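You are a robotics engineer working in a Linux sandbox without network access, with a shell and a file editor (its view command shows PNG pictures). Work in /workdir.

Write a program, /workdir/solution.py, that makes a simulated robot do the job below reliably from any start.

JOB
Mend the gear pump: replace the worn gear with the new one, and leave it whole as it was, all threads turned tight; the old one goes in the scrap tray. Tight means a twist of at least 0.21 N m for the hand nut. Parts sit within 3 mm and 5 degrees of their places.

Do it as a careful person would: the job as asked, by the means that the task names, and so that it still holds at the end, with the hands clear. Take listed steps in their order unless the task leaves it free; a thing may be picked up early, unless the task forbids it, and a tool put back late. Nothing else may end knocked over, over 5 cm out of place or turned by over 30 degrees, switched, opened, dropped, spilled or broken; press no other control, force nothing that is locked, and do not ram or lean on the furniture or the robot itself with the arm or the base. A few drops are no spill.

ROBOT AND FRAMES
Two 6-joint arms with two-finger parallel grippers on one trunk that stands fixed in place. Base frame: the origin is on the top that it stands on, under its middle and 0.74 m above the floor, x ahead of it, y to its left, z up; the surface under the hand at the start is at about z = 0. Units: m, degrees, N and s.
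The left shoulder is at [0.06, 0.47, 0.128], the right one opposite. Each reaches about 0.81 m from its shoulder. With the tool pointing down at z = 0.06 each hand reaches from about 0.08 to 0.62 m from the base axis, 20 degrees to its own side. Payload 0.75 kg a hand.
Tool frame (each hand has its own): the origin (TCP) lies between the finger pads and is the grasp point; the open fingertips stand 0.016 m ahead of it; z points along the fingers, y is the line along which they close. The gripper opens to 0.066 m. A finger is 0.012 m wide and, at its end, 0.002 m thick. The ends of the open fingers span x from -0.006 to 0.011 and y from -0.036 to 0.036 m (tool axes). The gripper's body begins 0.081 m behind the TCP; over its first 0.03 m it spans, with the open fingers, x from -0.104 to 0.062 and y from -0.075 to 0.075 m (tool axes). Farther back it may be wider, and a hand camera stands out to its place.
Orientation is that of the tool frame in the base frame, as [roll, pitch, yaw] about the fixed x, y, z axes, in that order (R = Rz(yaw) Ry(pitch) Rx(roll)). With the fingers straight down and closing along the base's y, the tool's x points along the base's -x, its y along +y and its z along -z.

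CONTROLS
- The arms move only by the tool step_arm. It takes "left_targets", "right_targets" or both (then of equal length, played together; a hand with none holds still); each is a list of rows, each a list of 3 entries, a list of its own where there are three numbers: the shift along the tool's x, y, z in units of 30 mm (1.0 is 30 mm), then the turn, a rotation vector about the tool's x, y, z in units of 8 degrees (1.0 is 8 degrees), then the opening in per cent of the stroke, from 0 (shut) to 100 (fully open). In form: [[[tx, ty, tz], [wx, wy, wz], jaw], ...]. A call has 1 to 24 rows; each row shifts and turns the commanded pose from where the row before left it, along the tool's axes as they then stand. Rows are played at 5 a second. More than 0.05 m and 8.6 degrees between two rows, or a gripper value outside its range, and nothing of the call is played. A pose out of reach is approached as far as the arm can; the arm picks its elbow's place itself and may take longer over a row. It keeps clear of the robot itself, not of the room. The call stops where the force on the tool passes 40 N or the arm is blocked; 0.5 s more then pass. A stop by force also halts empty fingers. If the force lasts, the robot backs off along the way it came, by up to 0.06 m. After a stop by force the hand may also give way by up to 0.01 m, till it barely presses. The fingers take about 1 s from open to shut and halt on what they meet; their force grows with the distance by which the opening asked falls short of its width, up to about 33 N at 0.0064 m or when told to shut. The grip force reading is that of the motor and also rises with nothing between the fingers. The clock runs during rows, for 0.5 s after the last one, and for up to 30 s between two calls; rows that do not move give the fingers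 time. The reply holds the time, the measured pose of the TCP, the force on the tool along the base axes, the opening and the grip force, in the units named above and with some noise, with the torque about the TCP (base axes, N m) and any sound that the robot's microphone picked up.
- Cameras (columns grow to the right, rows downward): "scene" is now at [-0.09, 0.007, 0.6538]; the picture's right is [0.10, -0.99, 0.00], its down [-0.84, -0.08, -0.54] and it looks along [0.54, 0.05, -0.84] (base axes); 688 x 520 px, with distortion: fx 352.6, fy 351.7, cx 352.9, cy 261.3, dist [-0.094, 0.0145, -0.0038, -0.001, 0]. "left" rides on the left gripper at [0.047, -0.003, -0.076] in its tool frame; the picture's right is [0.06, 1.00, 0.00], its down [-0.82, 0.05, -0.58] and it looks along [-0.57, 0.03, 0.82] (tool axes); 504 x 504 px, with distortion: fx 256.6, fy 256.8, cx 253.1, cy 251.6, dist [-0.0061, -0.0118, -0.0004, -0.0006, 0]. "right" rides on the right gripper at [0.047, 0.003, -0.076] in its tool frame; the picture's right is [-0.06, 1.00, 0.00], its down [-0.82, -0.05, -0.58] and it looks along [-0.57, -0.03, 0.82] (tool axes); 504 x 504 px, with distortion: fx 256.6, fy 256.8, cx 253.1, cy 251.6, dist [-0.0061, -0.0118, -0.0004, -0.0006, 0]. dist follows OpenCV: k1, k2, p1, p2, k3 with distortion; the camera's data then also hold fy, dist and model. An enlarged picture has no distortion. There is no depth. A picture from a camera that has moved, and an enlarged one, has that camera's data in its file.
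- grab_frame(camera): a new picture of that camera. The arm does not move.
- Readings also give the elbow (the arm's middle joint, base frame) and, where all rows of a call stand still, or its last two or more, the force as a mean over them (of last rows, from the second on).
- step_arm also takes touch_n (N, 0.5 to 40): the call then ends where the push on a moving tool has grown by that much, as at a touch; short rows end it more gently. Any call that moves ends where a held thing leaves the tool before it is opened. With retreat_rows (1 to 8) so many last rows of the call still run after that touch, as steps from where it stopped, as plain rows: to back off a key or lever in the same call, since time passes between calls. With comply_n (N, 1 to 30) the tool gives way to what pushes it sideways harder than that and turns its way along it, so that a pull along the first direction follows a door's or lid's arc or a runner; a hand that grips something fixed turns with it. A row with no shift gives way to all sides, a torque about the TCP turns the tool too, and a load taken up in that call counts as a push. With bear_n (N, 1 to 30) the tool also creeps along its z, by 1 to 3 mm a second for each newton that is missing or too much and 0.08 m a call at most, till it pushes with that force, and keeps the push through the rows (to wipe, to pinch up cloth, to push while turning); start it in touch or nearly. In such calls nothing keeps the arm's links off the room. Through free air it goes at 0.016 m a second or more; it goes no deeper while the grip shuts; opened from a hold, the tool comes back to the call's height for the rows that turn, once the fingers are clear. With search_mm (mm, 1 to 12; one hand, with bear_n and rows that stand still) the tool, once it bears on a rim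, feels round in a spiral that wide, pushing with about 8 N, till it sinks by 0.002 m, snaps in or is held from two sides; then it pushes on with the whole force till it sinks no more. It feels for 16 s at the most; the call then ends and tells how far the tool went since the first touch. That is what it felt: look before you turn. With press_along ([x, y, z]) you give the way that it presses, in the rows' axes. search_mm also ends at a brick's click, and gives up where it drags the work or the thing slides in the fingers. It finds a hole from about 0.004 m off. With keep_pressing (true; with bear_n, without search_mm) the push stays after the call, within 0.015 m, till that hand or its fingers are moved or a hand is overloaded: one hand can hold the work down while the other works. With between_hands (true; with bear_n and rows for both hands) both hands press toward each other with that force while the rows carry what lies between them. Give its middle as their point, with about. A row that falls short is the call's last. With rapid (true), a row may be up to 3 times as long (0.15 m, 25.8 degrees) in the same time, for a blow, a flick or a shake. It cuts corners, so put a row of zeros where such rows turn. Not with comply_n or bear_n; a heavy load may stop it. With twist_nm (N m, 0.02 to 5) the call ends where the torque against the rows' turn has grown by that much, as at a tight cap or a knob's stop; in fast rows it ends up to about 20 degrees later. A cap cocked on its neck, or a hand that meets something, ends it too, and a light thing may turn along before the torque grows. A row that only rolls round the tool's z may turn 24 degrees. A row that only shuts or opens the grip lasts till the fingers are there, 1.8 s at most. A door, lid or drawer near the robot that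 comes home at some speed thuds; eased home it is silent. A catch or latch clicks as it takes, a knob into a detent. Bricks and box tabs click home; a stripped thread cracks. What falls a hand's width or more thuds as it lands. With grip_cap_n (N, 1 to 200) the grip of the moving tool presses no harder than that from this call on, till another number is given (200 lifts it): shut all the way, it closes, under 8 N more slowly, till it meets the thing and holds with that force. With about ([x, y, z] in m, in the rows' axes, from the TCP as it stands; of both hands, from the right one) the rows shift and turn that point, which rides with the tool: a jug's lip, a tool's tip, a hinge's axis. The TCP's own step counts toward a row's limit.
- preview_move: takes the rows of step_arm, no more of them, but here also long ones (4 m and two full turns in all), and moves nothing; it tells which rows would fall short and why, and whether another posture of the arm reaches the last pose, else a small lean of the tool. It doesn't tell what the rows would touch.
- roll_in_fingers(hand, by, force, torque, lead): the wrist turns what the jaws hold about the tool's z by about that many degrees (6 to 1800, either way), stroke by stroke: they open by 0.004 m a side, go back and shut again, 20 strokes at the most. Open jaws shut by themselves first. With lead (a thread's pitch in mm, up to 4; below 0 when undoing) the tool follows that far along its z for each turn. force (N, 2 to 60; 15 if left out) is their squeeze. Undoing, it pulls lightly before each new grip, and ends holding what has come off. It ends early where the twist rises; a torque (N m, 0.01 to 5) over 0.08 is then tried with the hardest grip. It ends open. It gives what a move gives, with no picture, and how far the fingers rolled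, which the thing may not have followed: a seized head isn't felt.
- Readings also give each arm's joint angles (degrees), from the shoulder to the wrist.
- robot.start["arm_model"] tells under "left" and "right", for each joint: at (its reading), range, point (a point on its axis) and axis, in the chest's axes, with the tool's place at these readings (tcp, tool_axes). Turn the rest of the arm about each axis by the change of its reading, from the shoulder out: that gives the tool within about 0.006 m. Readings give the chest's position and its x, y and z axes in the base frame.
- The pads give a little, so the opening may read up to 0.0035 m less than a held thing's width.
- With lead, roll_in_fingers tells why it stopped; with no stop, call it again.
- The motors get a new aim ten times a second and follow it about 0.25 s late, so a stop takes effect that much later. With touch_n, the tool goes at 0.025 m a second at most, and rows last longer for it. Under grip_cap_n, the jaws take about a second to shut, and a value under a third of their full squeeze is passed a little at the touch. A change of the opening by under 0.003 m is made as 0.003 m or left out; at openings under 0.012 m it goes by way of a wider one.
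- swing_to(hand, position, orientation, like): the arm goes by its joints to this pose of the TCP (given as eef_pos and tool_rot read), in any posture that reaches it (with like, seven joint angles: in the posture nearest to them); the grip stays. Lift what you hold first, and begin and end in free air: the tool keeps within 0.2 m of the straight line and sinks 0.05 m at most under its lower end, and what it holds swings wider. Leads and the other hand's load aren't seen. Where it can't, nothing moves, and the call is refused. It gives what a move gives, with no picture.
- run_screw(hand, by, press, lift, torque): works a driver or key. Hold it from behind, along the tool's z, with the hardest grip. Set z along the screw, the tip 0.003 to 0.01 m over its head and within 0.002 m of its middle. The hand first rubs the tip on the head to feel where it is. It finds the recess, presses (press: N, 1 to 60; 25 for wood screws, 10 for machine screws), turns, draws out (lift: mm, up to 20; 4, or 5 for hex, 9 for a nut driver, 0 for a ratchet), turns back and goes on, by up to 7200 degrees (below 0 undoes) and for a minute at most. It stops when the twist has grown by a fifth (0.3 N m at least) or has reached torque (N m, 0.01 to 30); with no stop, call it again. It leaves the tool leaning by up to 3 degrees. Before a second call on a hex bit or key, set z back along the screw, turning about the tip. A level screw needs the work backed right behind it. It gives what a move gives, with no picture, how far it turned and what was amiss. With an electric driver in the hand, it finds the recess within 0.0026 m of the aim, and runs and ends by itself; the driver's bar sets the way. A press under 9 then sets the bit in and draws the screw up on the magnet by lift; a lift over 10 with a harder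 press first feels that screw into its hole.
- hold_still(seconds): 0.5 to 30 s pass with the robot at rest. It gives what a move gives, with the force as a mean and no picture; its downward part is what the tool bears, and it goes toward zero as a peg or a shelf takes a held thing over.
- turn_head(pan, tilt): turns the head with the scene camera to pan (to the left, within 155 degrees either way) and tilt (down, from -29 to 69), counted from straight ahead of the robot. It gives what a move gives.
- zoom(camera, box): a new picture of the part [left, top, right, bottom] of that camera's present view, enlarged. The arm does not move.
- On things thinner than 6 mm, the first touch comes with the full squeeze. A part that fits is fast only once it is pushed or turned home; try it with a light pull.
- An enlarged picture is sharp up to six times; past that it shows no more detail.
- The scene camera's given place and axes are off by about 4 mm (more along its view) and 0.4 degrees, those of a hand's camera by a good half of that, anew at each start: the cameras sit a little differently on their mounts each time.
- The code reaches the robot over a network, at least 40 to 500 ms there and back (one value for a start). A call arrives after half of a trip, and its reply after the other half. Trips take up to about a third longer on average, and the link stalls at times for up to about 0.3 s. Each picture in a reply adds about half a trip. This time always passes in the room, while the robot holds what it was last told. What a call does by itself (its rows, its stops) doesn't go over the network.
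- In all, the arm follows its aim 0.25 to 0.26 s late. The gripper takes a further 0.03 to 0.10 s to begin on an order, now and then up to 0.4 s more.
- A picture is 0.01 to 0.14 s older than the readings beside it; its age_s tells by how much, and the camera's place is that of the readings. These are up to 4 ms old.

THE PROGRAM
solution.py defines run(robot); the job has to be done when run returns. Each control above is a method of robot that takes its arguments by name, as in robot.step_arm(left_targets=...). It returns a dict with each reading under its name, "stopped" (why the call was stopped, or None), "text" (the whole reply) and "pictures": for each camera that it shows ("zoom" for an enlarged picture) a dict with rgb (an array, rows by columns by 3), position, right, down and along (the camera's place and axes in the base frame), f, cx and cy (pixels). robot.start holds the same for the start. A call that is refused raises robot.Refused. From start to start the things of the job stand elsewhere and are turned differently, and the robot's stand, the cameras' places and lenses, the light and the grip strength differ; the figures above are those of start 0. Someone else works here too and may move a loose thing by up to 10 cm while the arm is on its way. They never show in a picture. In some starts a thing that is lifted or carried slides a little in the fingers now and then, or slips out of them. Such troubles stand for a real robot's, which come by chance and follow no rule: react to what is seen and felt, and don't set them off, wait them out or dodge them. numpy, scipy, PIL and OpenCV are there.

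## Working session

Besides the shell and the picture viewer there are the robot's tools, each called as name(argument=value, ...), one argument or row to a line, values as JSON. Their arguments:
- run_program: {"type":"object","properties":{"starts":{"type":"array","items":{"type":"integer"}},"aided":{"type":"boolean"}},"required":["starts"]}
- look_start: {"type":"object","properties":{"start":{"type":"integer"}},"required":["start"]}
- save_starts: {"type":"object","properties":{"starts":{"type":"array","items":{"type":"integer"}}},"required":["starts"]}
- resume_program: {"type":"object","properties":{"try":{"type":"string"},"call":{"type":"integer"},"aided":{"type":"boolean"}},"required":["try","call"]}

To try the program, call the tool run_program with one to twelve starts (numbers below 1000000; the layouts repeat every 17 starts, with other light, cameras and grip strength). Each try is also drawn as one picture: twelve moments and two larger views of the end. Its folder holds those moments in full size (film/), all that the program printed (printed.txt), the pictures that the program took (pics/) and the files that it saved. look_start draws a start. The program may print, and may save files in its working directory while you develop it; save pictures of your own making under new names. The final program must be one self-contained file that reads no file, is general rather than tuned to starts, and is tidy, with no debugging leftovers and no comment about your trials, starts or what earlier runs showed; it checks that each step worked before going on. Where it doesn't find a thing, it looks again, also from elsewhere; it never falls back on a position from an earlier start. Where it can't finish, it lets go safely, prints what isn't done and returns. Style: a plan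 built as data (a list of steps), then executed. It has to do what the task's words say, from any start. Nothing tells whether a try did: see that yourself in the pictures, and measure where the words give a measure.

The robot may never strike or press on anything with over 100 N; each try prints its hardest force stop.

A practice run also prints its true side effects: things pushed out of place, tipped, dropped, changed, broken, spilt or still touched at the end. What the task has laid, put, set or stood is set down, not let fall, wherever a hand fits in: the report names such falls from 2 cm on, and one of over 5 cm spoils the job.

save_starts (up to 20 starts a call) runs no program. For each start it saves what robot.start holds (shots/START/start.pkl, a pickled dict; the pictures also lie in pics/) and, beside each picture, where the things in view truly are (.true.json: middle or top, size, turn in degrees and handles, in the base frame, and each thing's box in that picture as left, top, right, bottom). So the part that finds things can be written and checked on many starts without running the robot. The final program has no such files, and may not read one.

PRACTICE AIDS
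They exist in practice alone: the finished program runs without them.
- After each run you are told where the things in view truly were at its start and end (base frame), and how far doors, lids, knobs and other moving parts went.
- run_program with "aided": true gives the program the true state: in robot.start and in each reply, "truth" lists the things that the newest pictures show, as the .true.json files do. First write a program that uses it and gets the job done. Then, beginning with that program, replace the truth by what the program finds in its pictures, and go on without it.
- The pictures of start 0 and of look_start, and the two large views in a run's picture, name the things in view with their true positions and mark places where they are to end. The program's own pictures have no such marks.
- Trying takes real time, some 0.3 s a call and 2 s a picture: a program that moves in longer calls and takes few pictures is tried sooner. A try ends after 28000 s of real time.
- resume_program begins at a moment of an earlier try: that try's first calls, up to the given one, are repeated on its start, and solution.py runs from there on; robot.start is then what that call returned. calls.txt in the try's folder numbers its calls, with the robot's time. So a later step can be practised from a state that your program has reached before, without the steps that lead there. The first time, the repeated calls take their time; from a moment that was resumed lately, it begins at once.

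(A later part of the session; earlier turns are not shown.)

View /workdir/work/a.png

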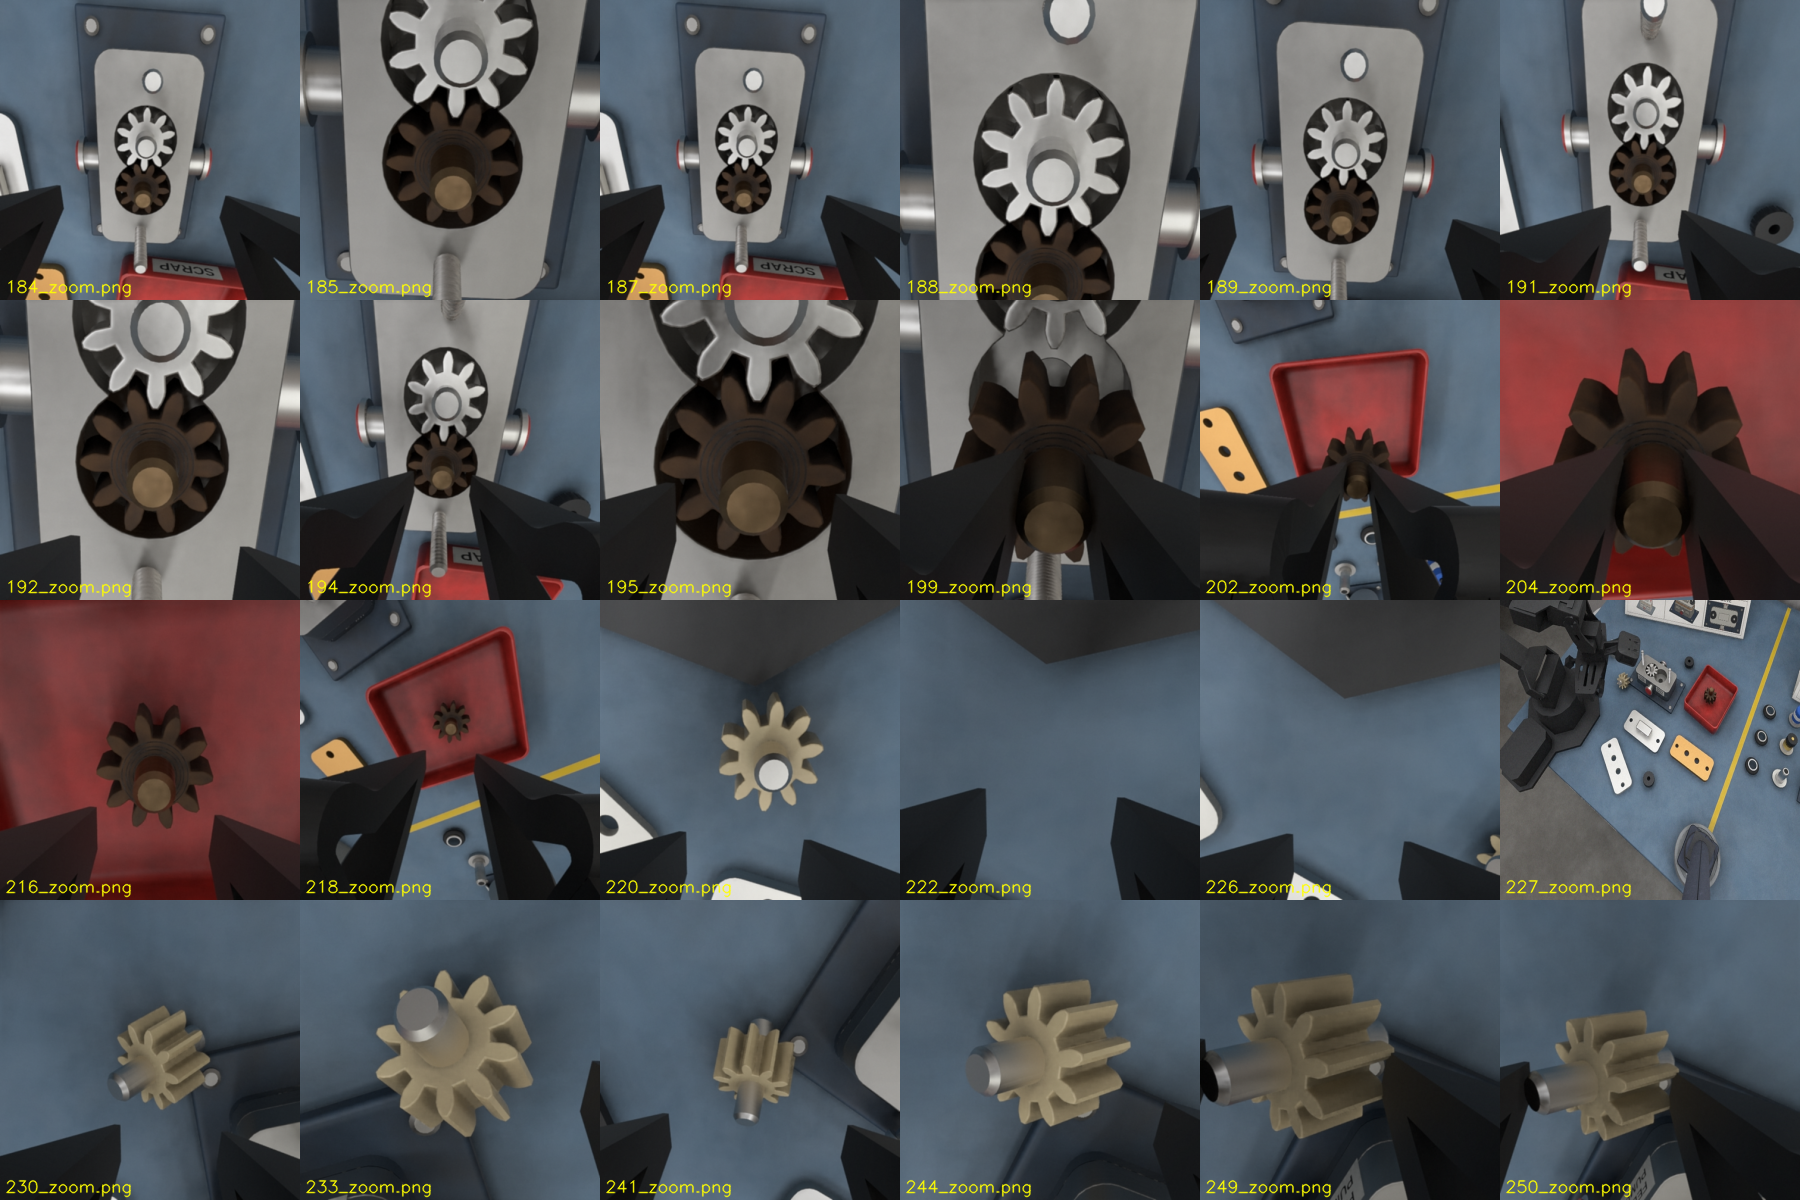

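View /workdir/work/b.png

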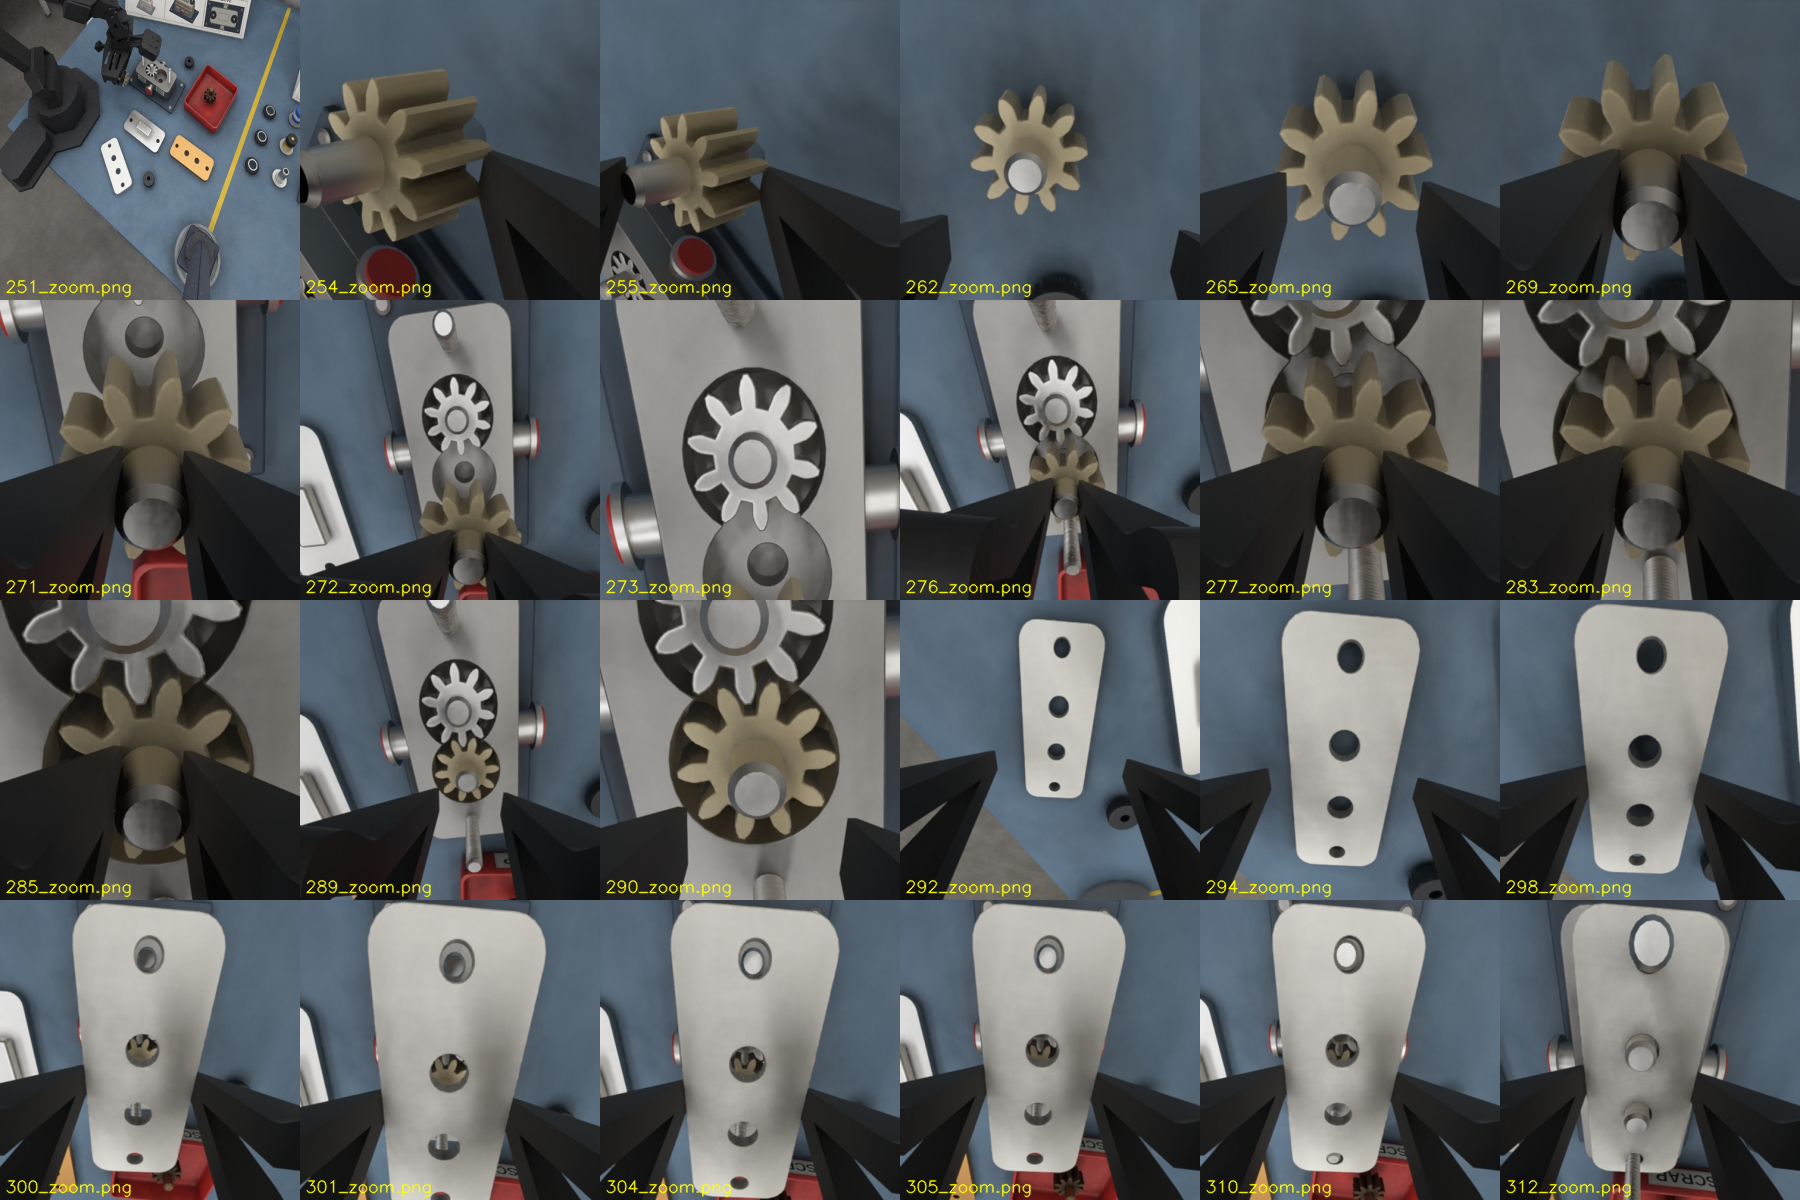

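run_program(
  starts=[108,109,110,111,112,113,114,115,116,117,118,119],
  aided=false,
)

```text
start 108: the program ran to its end; ended at 687 s after 443 calls; force stops 0; side effects: none; picture: runs/040_start108/film.png
truly, at the start (base frame, m): new gear middle [0.346, 0.195, 0.025], turned -98.0 degrees; wear plate middle [0.26, 0.272, 0.052], turned -90.0 degrees; bearing plate middle [0.26, 0.272, 0.061], turned -90.0 degrees; pump cover middle [0.26, 0.272, 0.077], turned -90.0 degrees; hand nut middle [0.26, 0.318, 0.084], turned -90.0 degrees; hand nut middle [0.26, 0.226, 0.084], turned -90.0 degrees; scrap tray top [0.217, 0.099, 0.004], turned -107.0 degrees; stirrer gland middle [0.262, -0.669, 0.077], turned -90.0 degrees; stem thermometer middle [0.2, -0.669, 0.049], turned -90.0 degrees; leaflet middle [0.496, 0.29, 0.133], turned -91.0 degrees; leaflet middle [0.539, -0.308, 0.133], turned -90.0 degrees; scrap tray middle [0.217, 0.099, 0.018], turned -107.0 degrees
truly, at the end (base frame, m): new gear middle [0.26, 0.257, 0.04], turned 0.0 degrees; wear plate middle [0.26, 0.272, 0.052], turned -90.0 degrees; bearing plate middle [0.26, 0.272, 0.061], turned -90.0 degrees; pump cover middle [0.26, 0.272, 0.077], turned -90.0 degrees; hand nut middle [0.26, 0.318, 0.084], turned -153.0 degrees; hand nut middle [0.26, 0.226, 0.084], turned 9.0 degrees; worn gear middle [0.217, 0.102, 0.029], turned -87.0 degrees; scrap tray top [0.217, 0.099, 0.004], turned -107.0 degrees; scrap tray middle [0.217, 0.099, 0.018], turned -107.0 degrees; centring ring middle [0.226, -0.052, 0.007], turned -90.0 degrees; centring ring middle [0.298, -0.052, 0.007], turned -90.0 degrees; hose nozzle middle [0.24, -0.122, 0.024], turned -90.0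 degrees; centring ring middle [0.37, -0.052, 0.007], turned -90.0 degrees; vent plug middle [0.315, -0.118, 0.024], turned -90.0 degrees; stirrer gland middle [0.262, -0.669, 0.077], turned -90.0 degrees; stem thermometer middle [0.2, -0.669, 0.049], turned -90.0 degrees
The pump is mended.

start 109: the program ran to its end; ended at 740 s after 469 calls; force stops 0; side effects: none; picture: runs/040_start109/film.png
truly, at the start (base frame, m): new gear middle [0.187, 0.378, 0.025], turned -165.0 degrees; wear plate middle [0.26, 0.272, 0.052], turned -90.0 degrees; bearing plate middle [0.26, 0.272, 0.061], turned -90.0 degrees; pump cover middle [0.26, 0.272, 0.077], turned -90.0 degrees; hand nut middle [0.26, 0.318, 0.084], turned -90.0 degrees; hand nut middle [0.26, 0.226, 0.084], turned -90.0 degrees; scrap tray top [0.155, 0.102, 0.004], turned -121.0 degrees; stirrer gland middle [0.262, -0.669, 0.077], turned -90.0 degrees; stem thermometer middle [0.2, -0.669, 0.049], turned -90.0 degrees; leaflet middle [0.539, -0.308, 0.133], turned -90.0 degrees; paddle stirrer middle [0.475, -0.765, 0.09], turned -90.0 degrees; leaflet middle [0.578, 0.197, 0.133], turned -78.0 degrees; scrap tray middle [0.155, 0.102, 0.018], turned -121.0 degrees
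truly, at the end (base frame, m): new gear middle [0.26, 0.257, 0.04], turned -144.0 degrees; wear plate middle [0.261, 0.272, 0.052], turned -90.0 degrees; bearing plate middle [0.26, 0.272, 0.061], turned -90.0 degrees; pump cover middle [0.261, 0.272, 0.076], turned -90.0 degrees; hand nut middle [0.26, 0.318, 0.083], turned 164.0 degrees; hand nut middle [0.26, 0.226, 0.083], turned 1.0 degrees; worn gear middle [0.154, 0.105, 0.029], turned -73.0 degrees; scrap tray top [0.155, 0.102, 0.004], turned -121.0 degrees; scrap tray middle [0.155, 0.102, 0.018], turned -121.0 degrees; centring ring middle [0.226, -0.052, 0.007], turned -90.0 degrees; centring ring middle [0.298, -0.052, 0.007], turned -90.0 degrees; stirrer gland middle [0.262, -0.669, 0.077], turned -90.0 degrees; hose nozzle middle [0.24, -0.122, 0.024], turned -90.0 degrees; stem thermometer middle [0.2, -0.669, 0.049], turned -90.0 degrees; vent plug middle [0.315, -0.118, 0.024], turned -90.0 degrees; centring ring middle [0.37, -0.052, 0.007], turned -90.0 degrees
screw on the left nut: stopped in row 16 (left hand): the held thing left the tool; the commanded pose is now the measured one
The pump is mended.

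start 110: the program ran to its end; ended at 667 s after 430 calls; force stops 0; side effects: none; picture: runs/040_start110/film.png
truly, at the start (base frame, m): new gear middle [0.369, 0.367, 0.025], turned -126.0 degrees; wear plate middle [0.26, 0.272, 0.052], turned -90.0 degrees; bearing plate middle [0.26, 0.272, 0.061], turned -90.0 degrees; pump cover middle [0.26, 0.272, 0.077], turned -90.0 degrees; hand nut middle [0.26, 0.318, 0.084], turned -90.0 degrees; hand nut middle [0.26, 0.226, 0.084], turned -90.0 degrees; scrap tray top [0.174, 0.094, 0.004], turned -63.0 degrees; stirrer gland middle [0.262, -0.669, 0.077], turned -90.0 degrees; stem thermometer middle [0.2, -0.669, 0.049], turned -90.0 degrees; leaflet middle [0.539, -0.308, 0.133], turned -90.0 degrees; leaflet middle [0.574, 0.209, 0.133], turned -99.0 degrees; paddle stirrer middle [0.475, -0.765, 0.09], turned -90.0 degrees
truly, at the end (base frame, m): new gear middle [0.26, 0.256, 0.04], turned -108.0 degrees; wear plate middle [0.26, 0.271, 0.052], turned -90.0 degrees; bearing plate middle [0.26, 0.271, 0.061], turned -90.0 degrees; pump cover middle [0.261, 0.271, 0.077], turned -90.0 degrees; hand nut middle [0.26, 0.318, 0.084], turned 173.0 degrees; hand nut middle [0.26, 0.226, 0.084], turned 7.0 degrees; worn gear middle [0.173, 0.093, 0.029], turned -87.0 degrees; scrap tray top [0.174, 0.094, 0.004], turned -63.0 degrees; scrap tray middle [0.174, 0.094, 0.018], turned -63.0 degrees; centring ring middle [0.226, -0.052, 0.007], turned -90.0 degrees; centring ring middle [0.298, -0.052, 0.007], turned -90.0 degrees; hose nozzle middle [0.24, -0.122, 0.024], turned -90.0 degrees; stirrer gland middle [0.262, -0.669, 0.077], turned -90.0 degrees; stem thermometer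 middle [0.2, -0.669, 0.049], turned -90.0 degrees; vent plug middle [0.315, -0.118, 0.024], turned -90.0 degrees; centring ring middle [0.37, -0.052, 0.007], turned -90.0 degrees
The pump is mended.

start 111: the program ran to its end; ended at 875 s after 432 calls; force stops 0; side effects: none; picture: runs/040_start111/film.png
truly, at the start (base frame, m): new gear middle [0.303, 0.414, 0.025], turned 166.0 degrees; wear plate middle [0.26, 0.272, 0.052], turned -90.0 degrees; bearing plate middle [0.26, 0.272, 0.061], turned -90.0 degrees; pump cover middle [0.26, 0.272, 0.077], turned -90.0 degrees; hand nut middle [0.26, 0.318, 0.084], turned -90.0 degrees; hand nut middle [0.26, 0.226, 0.084], turned -90.0 degrees; scrap tray top [0.214, 0.071, 0.004], turned -124.0 degrees; stirrer gland middle [0.262, -0.669, 0.077], turned -90.0 degrees; stem thermometer middle [0.2, -0.669, 0.049], turned -90.0 degrees; leaflet middle [0.524, 0.283, 0.133], turned -89.0 degrees; leaflet middle [0.539, -0.308, 0.133], turned -90.0 degrees
truly, at the end (base frame, m): new gear middle [0.26, 0.256, 0.04], turned -180.0 degrees; wear plate middle [0.261, 0.272, 0.052], turned -90.0 degrees; bearing plate middle [0.261, 0.271, 0.061], turned -90.0 degrees; pump cover middle [0.26, 0.271, 0.076], turned -90.0 degrees; hand nut middle [0.26, 0.318, 0.083], turned 179.0 degrees; hand nut middle [0.26, 0.226, 0.083], turned -7.0 degrees; worn gear middle [0.214, 0.073, 0.029], turned -87.0 degrees; scrap tray top [0.214, 0.071, 0.004], turned -124.0 degrees; scrap tray middle [0.214, 0.071, 0.018], turned -124.0 degrees; centring ring middle [0.226, -0.052, 0.007], turned -90.0 degrees; centring ring middle [0.298, -0.052, 0.007], turned -90.0 degrees; hose nozzle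 middle [0.24, -0.122, 0.024], turned -90.0 degrees; vent plug middle [0.315, -0.118, 0.024], turned -90.0 degrees; centring ring middle [0.37, -0.052, 0.007], turned -90.0 degrees; stirrer gland middle [0.262, -0.669, 0.077], turned -90.0 degrees; stem thermometer middle [0.2, -0.669, 0.049], turned -90.0 degrees
The pump is mended.

start 112: the program ran to its end; ended at 704 s after 442 calls; force stops 0; side effects: none; picture: runs/040_start112/film.png
truly, at the start (base frame, m): new gear middle [0.207, 0.463, 0.025], turned 67.0 degrees; wear plate middle [0.26, 0.272, 0.052], turned -90.0 degrees; bearing plate middle [0.26, 0.272, 0.061], turned -90.0 degrees; pump cover middle [0.26, 0.272, 0.077], turned -90.0 degrees; hand nut middle [0.26, 0.318, 0.084], turned -90.0 degrees; hand nut middle [0.26, 0.226, 0.084], turned -90.0 degrees; scrap tray top [0.178, 0.065, 0.004], turned -76.0 degrees; stirrer gland middle [0.262, -0.669, 0.077], turned -90.0 degrees; stem thermometer middle [0.2, -0.669, 0.049], turned -90.0 degrees; leaflet middle [0.539, -0.308, 0.133], turned -90.0 degrees; leaflet middle [0.561, 0.157, 0.133], turned -108.0 degrees; scrap tray middle [0.178, 0.065, 0.018], turned -76.0 degrees
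truly, at the end (base frame, m): new gear middle [0.26, 0.257, 0.04], turned 0.0 degrees; wear plate middle [0.261, 0.272, 0.052], turned -90.0 degrees; bearing plate middle [0.261, 0.272, 0.061], turned -90.0 degrees; pump cover middle [0.26, 0.273, 0.077], turned -90.0 degrees; hand nut middle [0.26, 0.318, 0.084], turned 174.0 degrees; hand nut middle [0.26, 0.226, 0.084], turned 13.0 degrees; worn gear middle [0.177, 0.069, 0.029], turned -88.0 degrees; scrap tray top [0.178, 0.065, 0.004], turned -76.0 degrees; scrap tray middle [0.178, 0.065, 0.018], turned -76.0 degrees; centring ring middle [0.226, -0.052, 0.007], turned -90.0 degrees; centring ring middle [0.298, -0.052, 0.007], turned -90.0 degrees; hose nozzle middle [0.24, -0.122, 0.024], turned -90.0 degrees; vent plug middle [0.315, -0.118, 0.024], turned -90.0 degrees; stirrer gland middle [0.262, -0.669, 0.077], turned -90.0 degrees; centring ring middle [0.37, -0.052, 0.007], turned -90.0 degrees; stem thermometer middle [0.2, -0.669, 0.049], turned -90.0 degrees
The pump is mended.

start 113: the program ran to its end; ended at 778 s after 434 calls; force stops 0; side effects: none; picture: runs/040_start113/film.png
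truly, at the start (base frame, m): new gear middle [0.352, 0.363, 0.025], turned -134.0 degrees; wear plate middle [0.26, 0.272, 0.052], turned -90.0 degrees; bearing plate middle [0.26, 0.272, 0.061], turned -90.0 degrees; pump cover middle [0.26, 0.272, 0.077], turned -90.0 degrees; hand nut middle [0.26, 0.318, 0.084], turned -90.0 degrees; hand nut middle [0.26, 0.226, 0.084], turned -90.0 degrees; scrap tray top [0.235, 0.084, 0.004], turned -59.0 degrees; stirrer gland middle [0.262, -0.669, 0.077], turned -90.0 degrees; stem thermometer middle [0.2, -0.669, 0.049], turned -90.0 degrees; leaflet middle [0.529, 0.142, 0.133], turned -86.0 degrees; scrap tray middle [0.235, 0.084, 0.018], turned -59.0 degrees; leaflet middle [0.539, -0.308, 0.133], turned -90.0 degrees; paddle stirrer middle [0.475, -0.765, 0.09], turned -90.0 degrees
truly, at the end (base frame, m): new gear middle [0.26, 0.257, 0.04], turned -108.0 degrees; wear plate middle [0.26, 0.273, 0.052], turned -90.0 degrees; bearing plate middle [0.26, 0.272, 0.061], turned -90.0 degrees; pump cover middle [0.26, 0.271, 0.077], turned -90.0 degrees; hand nut middle [0.26, 0.318, 0.084], turned -172.0 degrees; hand nut middle [0.26, 0.226, 0.084], turned 14.0 degrees; worn gear middle [0.234, 0.084, 0.029], turned -87.0 degrees; scrap tray top [0.235, 0.084, 0.004], turned -59.0 degrees; scrap tray middle [0.235, 0.084, 0.018], turned -59.0 degrees; centring ring middle [0.226, -0.052, 0.007], turned -90.0 degrees; centring ring middle [0.298, -0.052, 0.007], turned -90.0 degrees; centring ring middle [0.37, -0.052, 0.007], turned -90.0 degrees; hose nozzle middle [0.24, -0.122, 0.024], turned -90.0 degrees; vent plug middle [0.315, -0.118, 0.024], turned -90.0 degrees; stirrer gland middle [0.262, -0.669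, 0.077], turned -90.0 degrees; stem thermometer middle [0.2, -0.669, 0.049], turned -90.0 degrees
The pump is mended.

start 114: the program ran to its end; ended at 395 s after 243 calls; force stops 0; side effects: none; picture: runs/040_start114/film.png
truly, at the start (base frame, m): new gear middle [0.122, 0.2, 0.025], turned -38.0 degrees; wear plate middle [0.21, 0.222, 0.052], turned -90.0 degrees; bearing plate middle [0.21, 0.222, 0.061], turned -90.0 degrees; pump cover middle [0.21, 0.222, 0.077], turned -90.0 degrees; hand nut middle [0.21, 0.268, 0.084], turned -90.0 degrees; hand nut middle [0.21, 0.176, 0.084], turned -90.0 degrees; scrap tray top [0.202, 0.021, 0.004], turned -104.0 degrees; leaflet middle [0.489, -0.358, 0.133], turned -90.0 degrees; stirrer gland middle [0.212, -0.719, 0.077], turned -90.0 degrees; leaflet middle [0.511, 0.115, 0.133], turned -76.0 degrees; vacuum sensor middle [0.34, -0.172, 0.026], turned -90.0 degrees; vent plug middle [0.265, -0.168, 0.024], turned -90.0 degrees; hose nozzle middle [0.19, -0.172, 0.024], turned -90.0 degrees; paddle stirrer middle [0.425, -0.815, 0.09], turned -90.0 degrees
truly, at the end (base frame, m): drive gear middle [0.21, 0.238, 0.04], turned -90.0 degrees; new gear middle [0.21, 0.207, 0.04], turned -36.0 degrees; wear plate middle [0.346, -0.012, 0.004], turned -89.0 degrees; bearing plate middle [0.05, 0.143, 0.005], turned -30.0 degrees; pump cover middle [0.081, 0.268, 0.011], turned -120.0 degrees; hand nut middle [0.235, 0.112, 0.009], turned -144.0 degrees; hand nut middle [0.274, 0.346, 0.009], turned -137.0 degrees; worn gear middle [0.204, 0.023, 0.029], turned -87.0 degrees; scrap tray top [0.202, 0.021, 0.004], turned -104.0 degrees; centring ring middle [0.32, -0.102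, 0.007], turned -90.0 degrees; centring ring middle [0.248, -0.102, 0.007], turned -90.0 degrees; scrap tray middle [0.202, 0.021, 0.018], turned -104.0 degrees; vacuum sensor middle [0.34, -0.172, 0.026], turned -90.0 degrees; vent plug middle [0.265, -0.168, 0.024], turned -90.0 degrees; centring ring middle [0.176, -0.102, 0.007], turned -90.0 degrees; leaflet middle [0.511, 0.115, 0.133], turned -76.0 degrees
put back the wear plate: a part is no longer where it was
put back the wear plate: a pose is out of reach
put back the wear plate: a pose is out of reach
put back the wear plate: a pose is out of reach
put back the wear plate: a pose is out of reach
put back the wear plate: a pose is out of reach
put back the wear plate: a pose is out of reach
put back the wear plate: a pose is out of reach
take the hand away: a pose is out of reach
take the hand away: a pose is out of reach
take the hand away: a pose is out of reach
take the hand away: a pose is out of reach
take the hand away: a pose is out of reach
take the hand away: a pose is out of reach
take the hand away: a pose is out of reach
take the hand away: a pose is out of reach
Not done: put back the wear plate; put back the bearing plate; put back the cover; screw on the left nut; screw on the right nut; go over the left nut again; see that the worn gear is still in the tray

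start 115: the program ran to its end; ended at 850 s after 465 calls; force stops 0; side effects: none; picture: runs/040_start115/film.png
truly, at the start (base frame, m): new gear middle [0.095, 0.33, 0.025], turned -78.0 degrees; wear plate middle [0.21, 0.222, 0.052], turned -90.0 degrees; bearing plate middle [0.21, 0.222, 0.061], turned -90.0 degrees; pump cover middle [0.21, 0.222, 0.077], turned -90.0 degrees; hand nut middle [0.21, 0.268, 0.084], turned -90.0 degrees; hand nut middle [0.21, 0.176, 0.084], turned -90.0 degrees; scrap tray top [0.154, 0.021, 0.004], turned -78.0 degrees; leaflet middle [0.489, -0.358, 0.133], turned -90.0 degrees; stirrer gland middle [0.212, -0.719, 0.077], turned -90.0 degrees; leaflet middle [0.506, 0.113, 0.133], turned -101.0 degrees; vacuum sensor middle [0.34, -0.172, 0.026], turned -90.0 degrees; vent plug middle [0.265, -0.168, 0.024], turned -90.0 degrees; hose nozzle middle [0.19, -0.172, 0.024], turned -90.0 degrees
truly, at the end (base frame, m): wear plate middle [0.21, 0.221, 0.052], turned -90.0 degrees; bearing plate middle [0.21, 0.222, 0.061], turned -90.0 degrees; pump cover middle [0.211, 0.221, 0.077], turned -90.0 degrees; hand nut middle [0.21, 0.268, 0.084], turned -157.0 degrees; hand nut middle [0.21, 0.176, 0.084], turned 24.0 degrees; worn gear middle [0.154, 0.021, 0.029], turned -87.0 degrees; scrap tray top [0.154, 0.021, 0.004], turned -78.0 degrees; scrap tray middle [0.154, 0.021, 0.018], turned -78.0 degrees; centring ring middle [0.176, -0.102, 0.007], turned -90.0 degrees; centring ring middle [0.248, -0.102, 0.007], turned -90.0 degrees; hose nozzle middle [0.19, -0.172, 0.024], turned -90.0 degrees; vent plug middle [0.265, -0.168, 0.024], turned -90.0 degrees; centring ring middle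 [0.32, -0.102, 0.007], turned -90.0 degrees; leaflet middle [0.489, -0.358, 0.133], turned -90.0 degrees; vacuum sensor middle [0.34, -0.172, 0.026], turned -90.0 degrees; stirrer gland middle [0.212, -0.719, 0.077], turned -90.0 degrees
The pump is mended.

start 116: the program ran to its end; ended at 737 s after 451 calls; force stops 0; side effects: none; picture: runs/040_start116/film.png
truly, at the start (base frame, m): new gear middle [0.377, 0.204, 0.025], turned 109.0 degrees; wear plate middle [0.26, 0.272, 0.052], turned -90.0 degrees; bearing plate middle [0.26, 0.272, 0.061], turned -90.0 degrees; pump cover middle [0.26, 0.272, 0.077], turned -90.0 degrees; hand nut middle [0.26, 0.318, 0.084], turned -90.0 degrees; hand nut middle [0.26, 0.226, 0.084], turned -90.0 degrees; scrap tray top [0.161, 0.097, 0.004], turned -102.0 degrees; stirrer gland middle [0.262, -0.669, 0.077], turned -90.0 degrees; stem thermometer middle [0.2, -0.669, 0.049], turned -90.0 degrees; leaflet middle [0.55, 0.219, 0.133], turned -86.0 degrees; leaflet middle [0.539, -0.308, 0.133], turned -90.0 degrees; scrap tray middle [0.161, 0.097, 0.018], turned -102.0 degrees
truly, at the end (base frame, m): new gear middle [0.26, 0.256, 0.04], turned 108.0 degrees; wear plate middle [0.261, 0.271, 0.052], turned -90.0 degrees; bearing plate middle [0.261, 0.271, 0.061], turned -90.0 degrees; pump cover middle [0.261, 0.271, 0.077], turned -90.0 degrees; hand nut middle [0.26, 0.318, 0.084], turned 166.0 degrees; hand nut middle [0.26, 0.226, 0.084], turned -10.0 degrees; worn gear middle [0.161, 0.099, 0.029], turned -72.0 degrees; scrap tray top [0.161, 0.097, 0.004], turned -102.0 degrees; scrap tray middle [0.161, 0.097, 0.018], turned -102.0 degrees; centring ring middle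 [0.226, -0.052, 0.007], turned -90.0 degrees; centring ring middle [0.298, -0.052, 0.007], turned -90.0 degrees; stirrer gland middle [0.262, -0.669, 0.077], turned -90.0 degrees; hose nozzle middle [0.24, -0.122, 0.024], turned -90.0 degrees; stem thermometer middle [0.2, -0.669, 0.049], turned -90.0 degrees; vent plug middle [0.315, -0.118, 0.024], turned -90.0 degrees; centring ring middle [0.37, -0.052, 0.007], turned -90.0 degrees
put back the wear plate: stopped in row 6 (left hand): the held thing left the tool; the commanded pose is now the measured one
The pump is mended.

start 117: the program ran to its end; ended at 732 s after 443 calls; force stops 0; side effects: none; picture: runs/040_start117/film.png
truly, at the start (base frame, m): new gear middle [0.221, 0.405, 0.025], turned 63.0 degrees; wear plate middle [0.26, 0.272, 0.052], turned -90.0 degrees; bearing plate middle [0.26, 0.272, 0.061], turned -90.0 degrees; pump cover middle [0.26, 0.272, 0.077], turned -90.0 degrees; hand nut middle [0.26, 0.318, 0.084], turned -90.0 degrees; hand nut middle [0.26, 0.226, 0.084], turned -90.0 degrees; scrap tray top [0.329, 0.097, 0.004], turned -96.0 degrees; stirrer gland middle [0.262, -0.669, 0.077], turned -90.0 degrees; stem thermometer middle [0.2, -0.669, 0.049], turned -90.0 degrees; leaflet middle [0.539, -0.308, 0.133], turned -90.0 degrees; leaflet middle [0.519, 0.186, 0.133], turned -87.0 degrees; scrap tray middle [0.329, 0.097, 0.018], turned -96.0 degrees
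truly, at the end (base frame, m): new gear middle [0.26, 0.257, 0.04], turned 72.0 degrees; wear plate middle [0.26, 0.272, 0.052], turned -90.0 degrees; bearing plate middle [0.26, 0.273, 0.061], turned -90.0 degrees; pump cover middle [0.261, 0.271, 0.077], turned -90.0 degrees; hand nut middle [0.26, 0.318, 0.084], turned 132.0 degrees; hand nut middle [0.26, 0.226, 0.084], turned -10.0 degrees; worn gear middle [0.33, 0.098, 0.029], turned -87.0 degrees; scrap tray top [0.329, 0.097, 0.004], turned -96.0 degrees; scrap tray middle [0.329, 0.097, 0.018], turned -96.0 degrees; leaflet middle [0.519, 0.186, 0.133], turned -87.0 degrees; centring ring middle [0.298, -0.052, 0.007], turned -90.0 degrees; centring ring middle [0.37, -0.052, 0.007], turned -90.0 degrees; centring ring middle [0.226, -0.052, 0.007], turned -90.0 degrees; vent plug middle [0.315, -0.118, 0.024], turned -90.0 degrees; vacuum sensor middle [0.39, -0.122, 0.026], turned -90.0 degrees; stirrer gland middle [0.262, -0.669, 0.077], turned -90.0 degrees
The pump is mended.

start 118: the program ran to its end; ended at 631 s after 291 calls; force stops 0; side effects: none; picture: runs/040_start118/film.png
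truly, at the start (base frame, m): new gear middle [0.113, 0.351, 0.025], turned -113.0 degrees; wear plate middle [0.26, 0.272, 0.052], turned -90.0 degrees; bearing plate middle [0.26, 0.272, 0.061], turned -90.0 degrees; pump cover middle [0.26, 0.272, 0.077], turned -90.0 degrees; hand nut middle [0.26, 0.318, 0.084], turned -90.0 degrees; hand nut middle [0.26, 0.226, 0.084], turned -90.0 degrees; scrap tray top [0.303, 0.109, 0.004], turned 173.0 degrees; stirrer gland middle [0.262, -0.669, 0.077], turned -90.0 degrees; stem thermometer middle [0.2, -0.669, 0.049], turned -90.0 degrees; leaflet middle [0.539, -0.308, 0.133], turned -90.0 degrees; leaflet middle [0.552, 0.323, 0.133], turned -71.0 degrees; scrap tray middle [0.303, 0.109, 0.018], turned 173.0 degrees
truly, at the end (base frame, m): drive gear middle [0.26, 0.287, 0.04], turned -90.0 degrees; wear plate middle [0.159, 0.251, 0.017], turned -101.0 degrees; bearing plate middle [0.158, 0.127, 0.005], turned -120.0 degrees; pump cover middle [0.111, 0.252, 0.011], turned -85.0 degrees; hand nut middle [0.358, 0.207, 0.009], turned -166.0 degrees; hand nut middle [0.247, 0.378, 0.009], turned -152.0 degrees; worn gear middle [0.302, 0.114, 0.029], turned -87.0 degrees; scrap tray top [0.303, 0.109, 0.004], turned 173.0 degrees; stirrer gland middle [0.262, -0.669, 0.077], turned -90.0 degrees; stem thermometer middle [0.2, -0.669, 0.049], turned -90.0 degrees; centring ring middle [0.226, -0.052, 0.007], turned -90.0 degrees; hose nozzle middle [0.24, -0.122, 0.024], turned -90.0 degrees; leaflet middle [0.539, -0.308, 0.133], turned -90.0 degrees; scrap tray middle [0.303, 0.109, 0.018], turned 173.0 degrees; centring ring middle [0.298, -0.052, 0.007], turned -90.0 degrees; vent plug middle [0.315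, -0.118, 0.024], turned -90.0 degrees
lift off the cover: stopped in row 7 (left hand): the held thing left the tool; the commanded pose is now the measured one
put back the wear plate: a part is no longer where it was
put back the wear plate: stopped in row 14 (left hand): the held thing left the tool; the commanded pose is now the measured one
put back the wear plate: a part is no longer where it was
put back the wear plate: the hand met something
put back the wear plate: a pose is out of reach
put back the wear plate: a pose is out of reach
put back the wear plate: a pose is out of reach
put back the wear plate: a pose is out of reach
Not done: put back the wear plate; put back the bearing plate; put back the cover; screw on the left nut; screw on the right nut; go over the left nut again; see that the worn gear is still in the tray

start 119: the program ran to its end; ended at 818 s after 455 calls; force stops 0; side effects: none; picture: runs/040_start119/film.png
truly, at the start (base frame, m): new gear middle [0.191, 0.278, 0.025], turned -36.0 degrees; wear plate middle [0.26, 0.272, 0.052], turned -90.0 degrees; bearing plate middle [0.26, 0.272, 0.061], turned -90.0 degrees; pump cover middle [0.26, 0.272, 0.077], turned -90.0 degrees; hand nut middle [0.26, 0.318, 0.084], turned -90.0 degrees; hand nut middle [0.26, 0.226, 0.084], turned -90.0 degrees; scrap tray top [0.206, 0.076, 0.004], turned -100.0 degrees; stirrer gland middle [0.262, -0.669, 0.077], turned -90.0 degrees; stem thermometer middle [0.2, -0.669, 0.049], turned -90.0 degrees; leaflet middle [0.539, -0.308, 0.133], turned -90.0 degrees; leaflet middle [0.556, 0.26, 0.133], turned -84.0 degrees; scrap tray middle [0.206, 0.076, 0.018], turned -100.0 degrees
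truly, at the end (base frame, m): new gear middle [0.26, 0.257, 0.04], turned 36.0 degrees; wear plate middle [0.261, 0.272, 0.052], turned -90.0 degrees; bearing plate middle [0.261, 0.272, 0.061], turned -90.0 degrees; pump cover middle [0.261, 0.271, 0.077], turned -90.0 degrees; hand nut middle [0.26, 0.318, 0.084], turned 130.0 degrees; hand nut middle [0.26, 0.226, 0.084], turned -20.0 degrees; worn gear middle [0.207, 0.075, 0.029], turned -86.0 degrees; scrap tray top [0.206, 0.076, 0.004], turned -100.0 degrees; scrap tray middle [0.206, 0.076, 0.018], turned -100.0 degrees; centring ring middle [0.226, -0.052, 0.007], turned -90.0 degrees; centring ring middle [0.298, -0.052, 0.007], turned -90.0 degrees; hose nozzle middle [0.24, -0.122, 0.024], turned -90.0 degrees; vent plug middle [0.315, -0.118, 0.024], turned -90.0 degrees; centring ring middle [0.37, -0.052, 0.007], turned -90.0 degrees; stirrer gland middle [0.262, -0.669, 0.077], turned -90.0 degrees; stem thermometer middle [0.2, -0.669, 0.049], turned -90.0 degrees
put in the new gear: stopped in row 4 (left hand): the held thing left the tool; the commanded pose is now the measured one
The pump is mended.
```

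```bash
cd /workdir && grep -n -i -E "truth|open\(|pickle|imwrite|np\.load|np\.save|debug|trial|earlier run|start [0-9]|TODO" solution.py; grep -n "^import\|^from" solution.py; grep -n "print(" solution.py; tail -90 solution.py
```

```text
6:from dataclasses import dataclass, field
7:from itertools import combinations, islice
9:import cv2
10:import numpy as np
11:from scipy import linalg, ndimage
12:from scipy.spatial.transform import Rotation
1005:    def footprint(self):
1134:            rooms = self.room_round(plate, pose), value_at(inland, apply(pose, plate.footprint())).min()
1229:            least = value_at(room, places[:, None] + apply(turn(z=yaw), thing.footprint())[:, :2]).min(1)
1259:                spare &= ~covered(apply(spot, plate.footprint()))
1842:            print(f'{words}: {trouble}')
1851:            print('Not done:', '; '.join(words for words, _, _ in PLAN[number:-1] or [step]))
1853:    print('The pump is mended.')
    def put_in(self, thing):
        arm, bench = self.arm, self.bench
        if not self.take(thing, unless=bench.is_seated):
            return
        home = bench.pump @ thing.home
        seat = self.seat_for(thing, bench.yaw_at_pump(thing) + wrap(yaw_of(thing.pose) - yaw_of(arm.pose), np.pi))
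        bench.travel(shift(z=STUD_TOP + 12 * MM - seat[2, 3]) @ seat @ inv(bench.grip))
        bench.check_grip()
        if thing.shape is not GEAR:
            bench.take_bearings()
        elif not bench.seen_in_pump(bench.things['drive gear']):
            raise Trouble('the drive gear is not to be seen')
        seat = self.seat_for(thing, yaw_of(seat))
        mouth = shift(z=home[2, 3] + thing.entry - seat[2, 3]) @ seat
        arm.move(shift(z=7 * MM) @ mouth @ inv(bench.grip), 12 * MM)
        for aside in np.array([(0, 0), (0, 0), (0.8, 0), (-0.8, 0), (0, 0.8), (0, -0.8)]) * MM:
            arm.move(shift(*aside, 3 * MM) @ mouth @ inv(bench.grip), 4 * MM)
            bench.take_bearings()
            bench.check_grip()
            arm.settle(shift(*aside, 2.5 * MM) @ mouth @ inv(bench.grip), (0.45, 1.3, 0.6, 0.35),
                       ahead=TIP + thing.hold[1])
            if self.lower_to(shift(*aside, -5 * MM) @ mouth) and self.lower_to(seat):
                break
            arm.push(shift(z=7 * MM) @ mouth @ inv(bench.grip), 5 * MM)
        else:
            raise Trouble('a part does not go in')
        self.let_go(thing.jaw)
        arm.move(shift(z=thing.height - thing.hold[1] + 25 * MM) @ arm.pose, 15 * MM)
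        if not (bench.seen_in_pump(thing) and bench.is_seated(thing)):
            raise Trouble('a part is not down in its place')

    def withdraw(self, _):
        """Sets down what is still held, and lifts the open hand clear."""
        arm, bench = self.arm, self.bench
        self.recover()
        if bench.held:
            self.lift()
            self.lay_down(bench.free_spot())
        arm.jaw = STROKE
        arm.travel(downward((*arm.pose[:2, 3], 0.25), yaw_of(arm.pose)), 0.25)


# ----------------------------------------------------------------------------
# The plan
# ----------------------------------------------------------------------------

PLAN = [
    ('find the pump', Fitter.find_pump, None),
    ('take off the left nut', Fitter.set_aside, 'left nut'),
    ('take off the right nut', Fitter.set_aside, 'right nut'),
    ('lift off the cover', Fitter.set_aside, 'cover'),
    ('lift off the bearing plate', Fitter.set_aside, 'bearing plate'),
    ('lift off the wear plate', Fitter.set_aside, 'wear plate'),
    ('find the worn gear', Fitter.tell_gears, 'worn gear'),
    ('put the worn gear in the scrap tray', Fitter.scrap, 'worn gear'),
    ('put in the new gear', Fitter.put_in, 'new gear'),
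    ('put back the wear plate', Fitter.put_in, 'wear plate'),
    ('put back the bearing plate', Fitter.put_in, 'bearing plate'),
    ('put back the cover', Fitter.put_in, 'cover'),
    ('screw on the left nut', Fitter.screw_on, 'left nut'),
    ('screw on the right nut', Fitter.screw_on, 'right nut'),
    ('go over the left nut again', Fitter.screw_on, 'left nut'),
    ('see that the worn gear is still in the tray', Fitter.scrap, 'worn gear'),
    ('take the hand away', Fitter.withdraw, None),
]
ATTEMPTS = 8


def carry_out(fitter, step, refusal):
    """Tries a step until it has worked. Tells whether it has."""
    words, action, name = step
    for attempt in range(ATTEMPTS):
        try:
            if attempt:
                fitter.recover()
            action(fitter, fitter.bench.things.get(name))
            return True
        except (Trouble, refusal) as trouble:
            print(f'{words}: {trouble}')
    return False


def run(robot):
    fitter = Fitter(robot)
    for number, step in enumerate(PLAN):
        if not carry_out(fitter, step, robot.Refused):
            carry_out(fitter, PLAN[-1], robot.Refused)
            print('Not done:', '; '.join(words for words, _, _ in PLAN[number:-1] or [step]))
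            return
    print('The pump is mended.')
```

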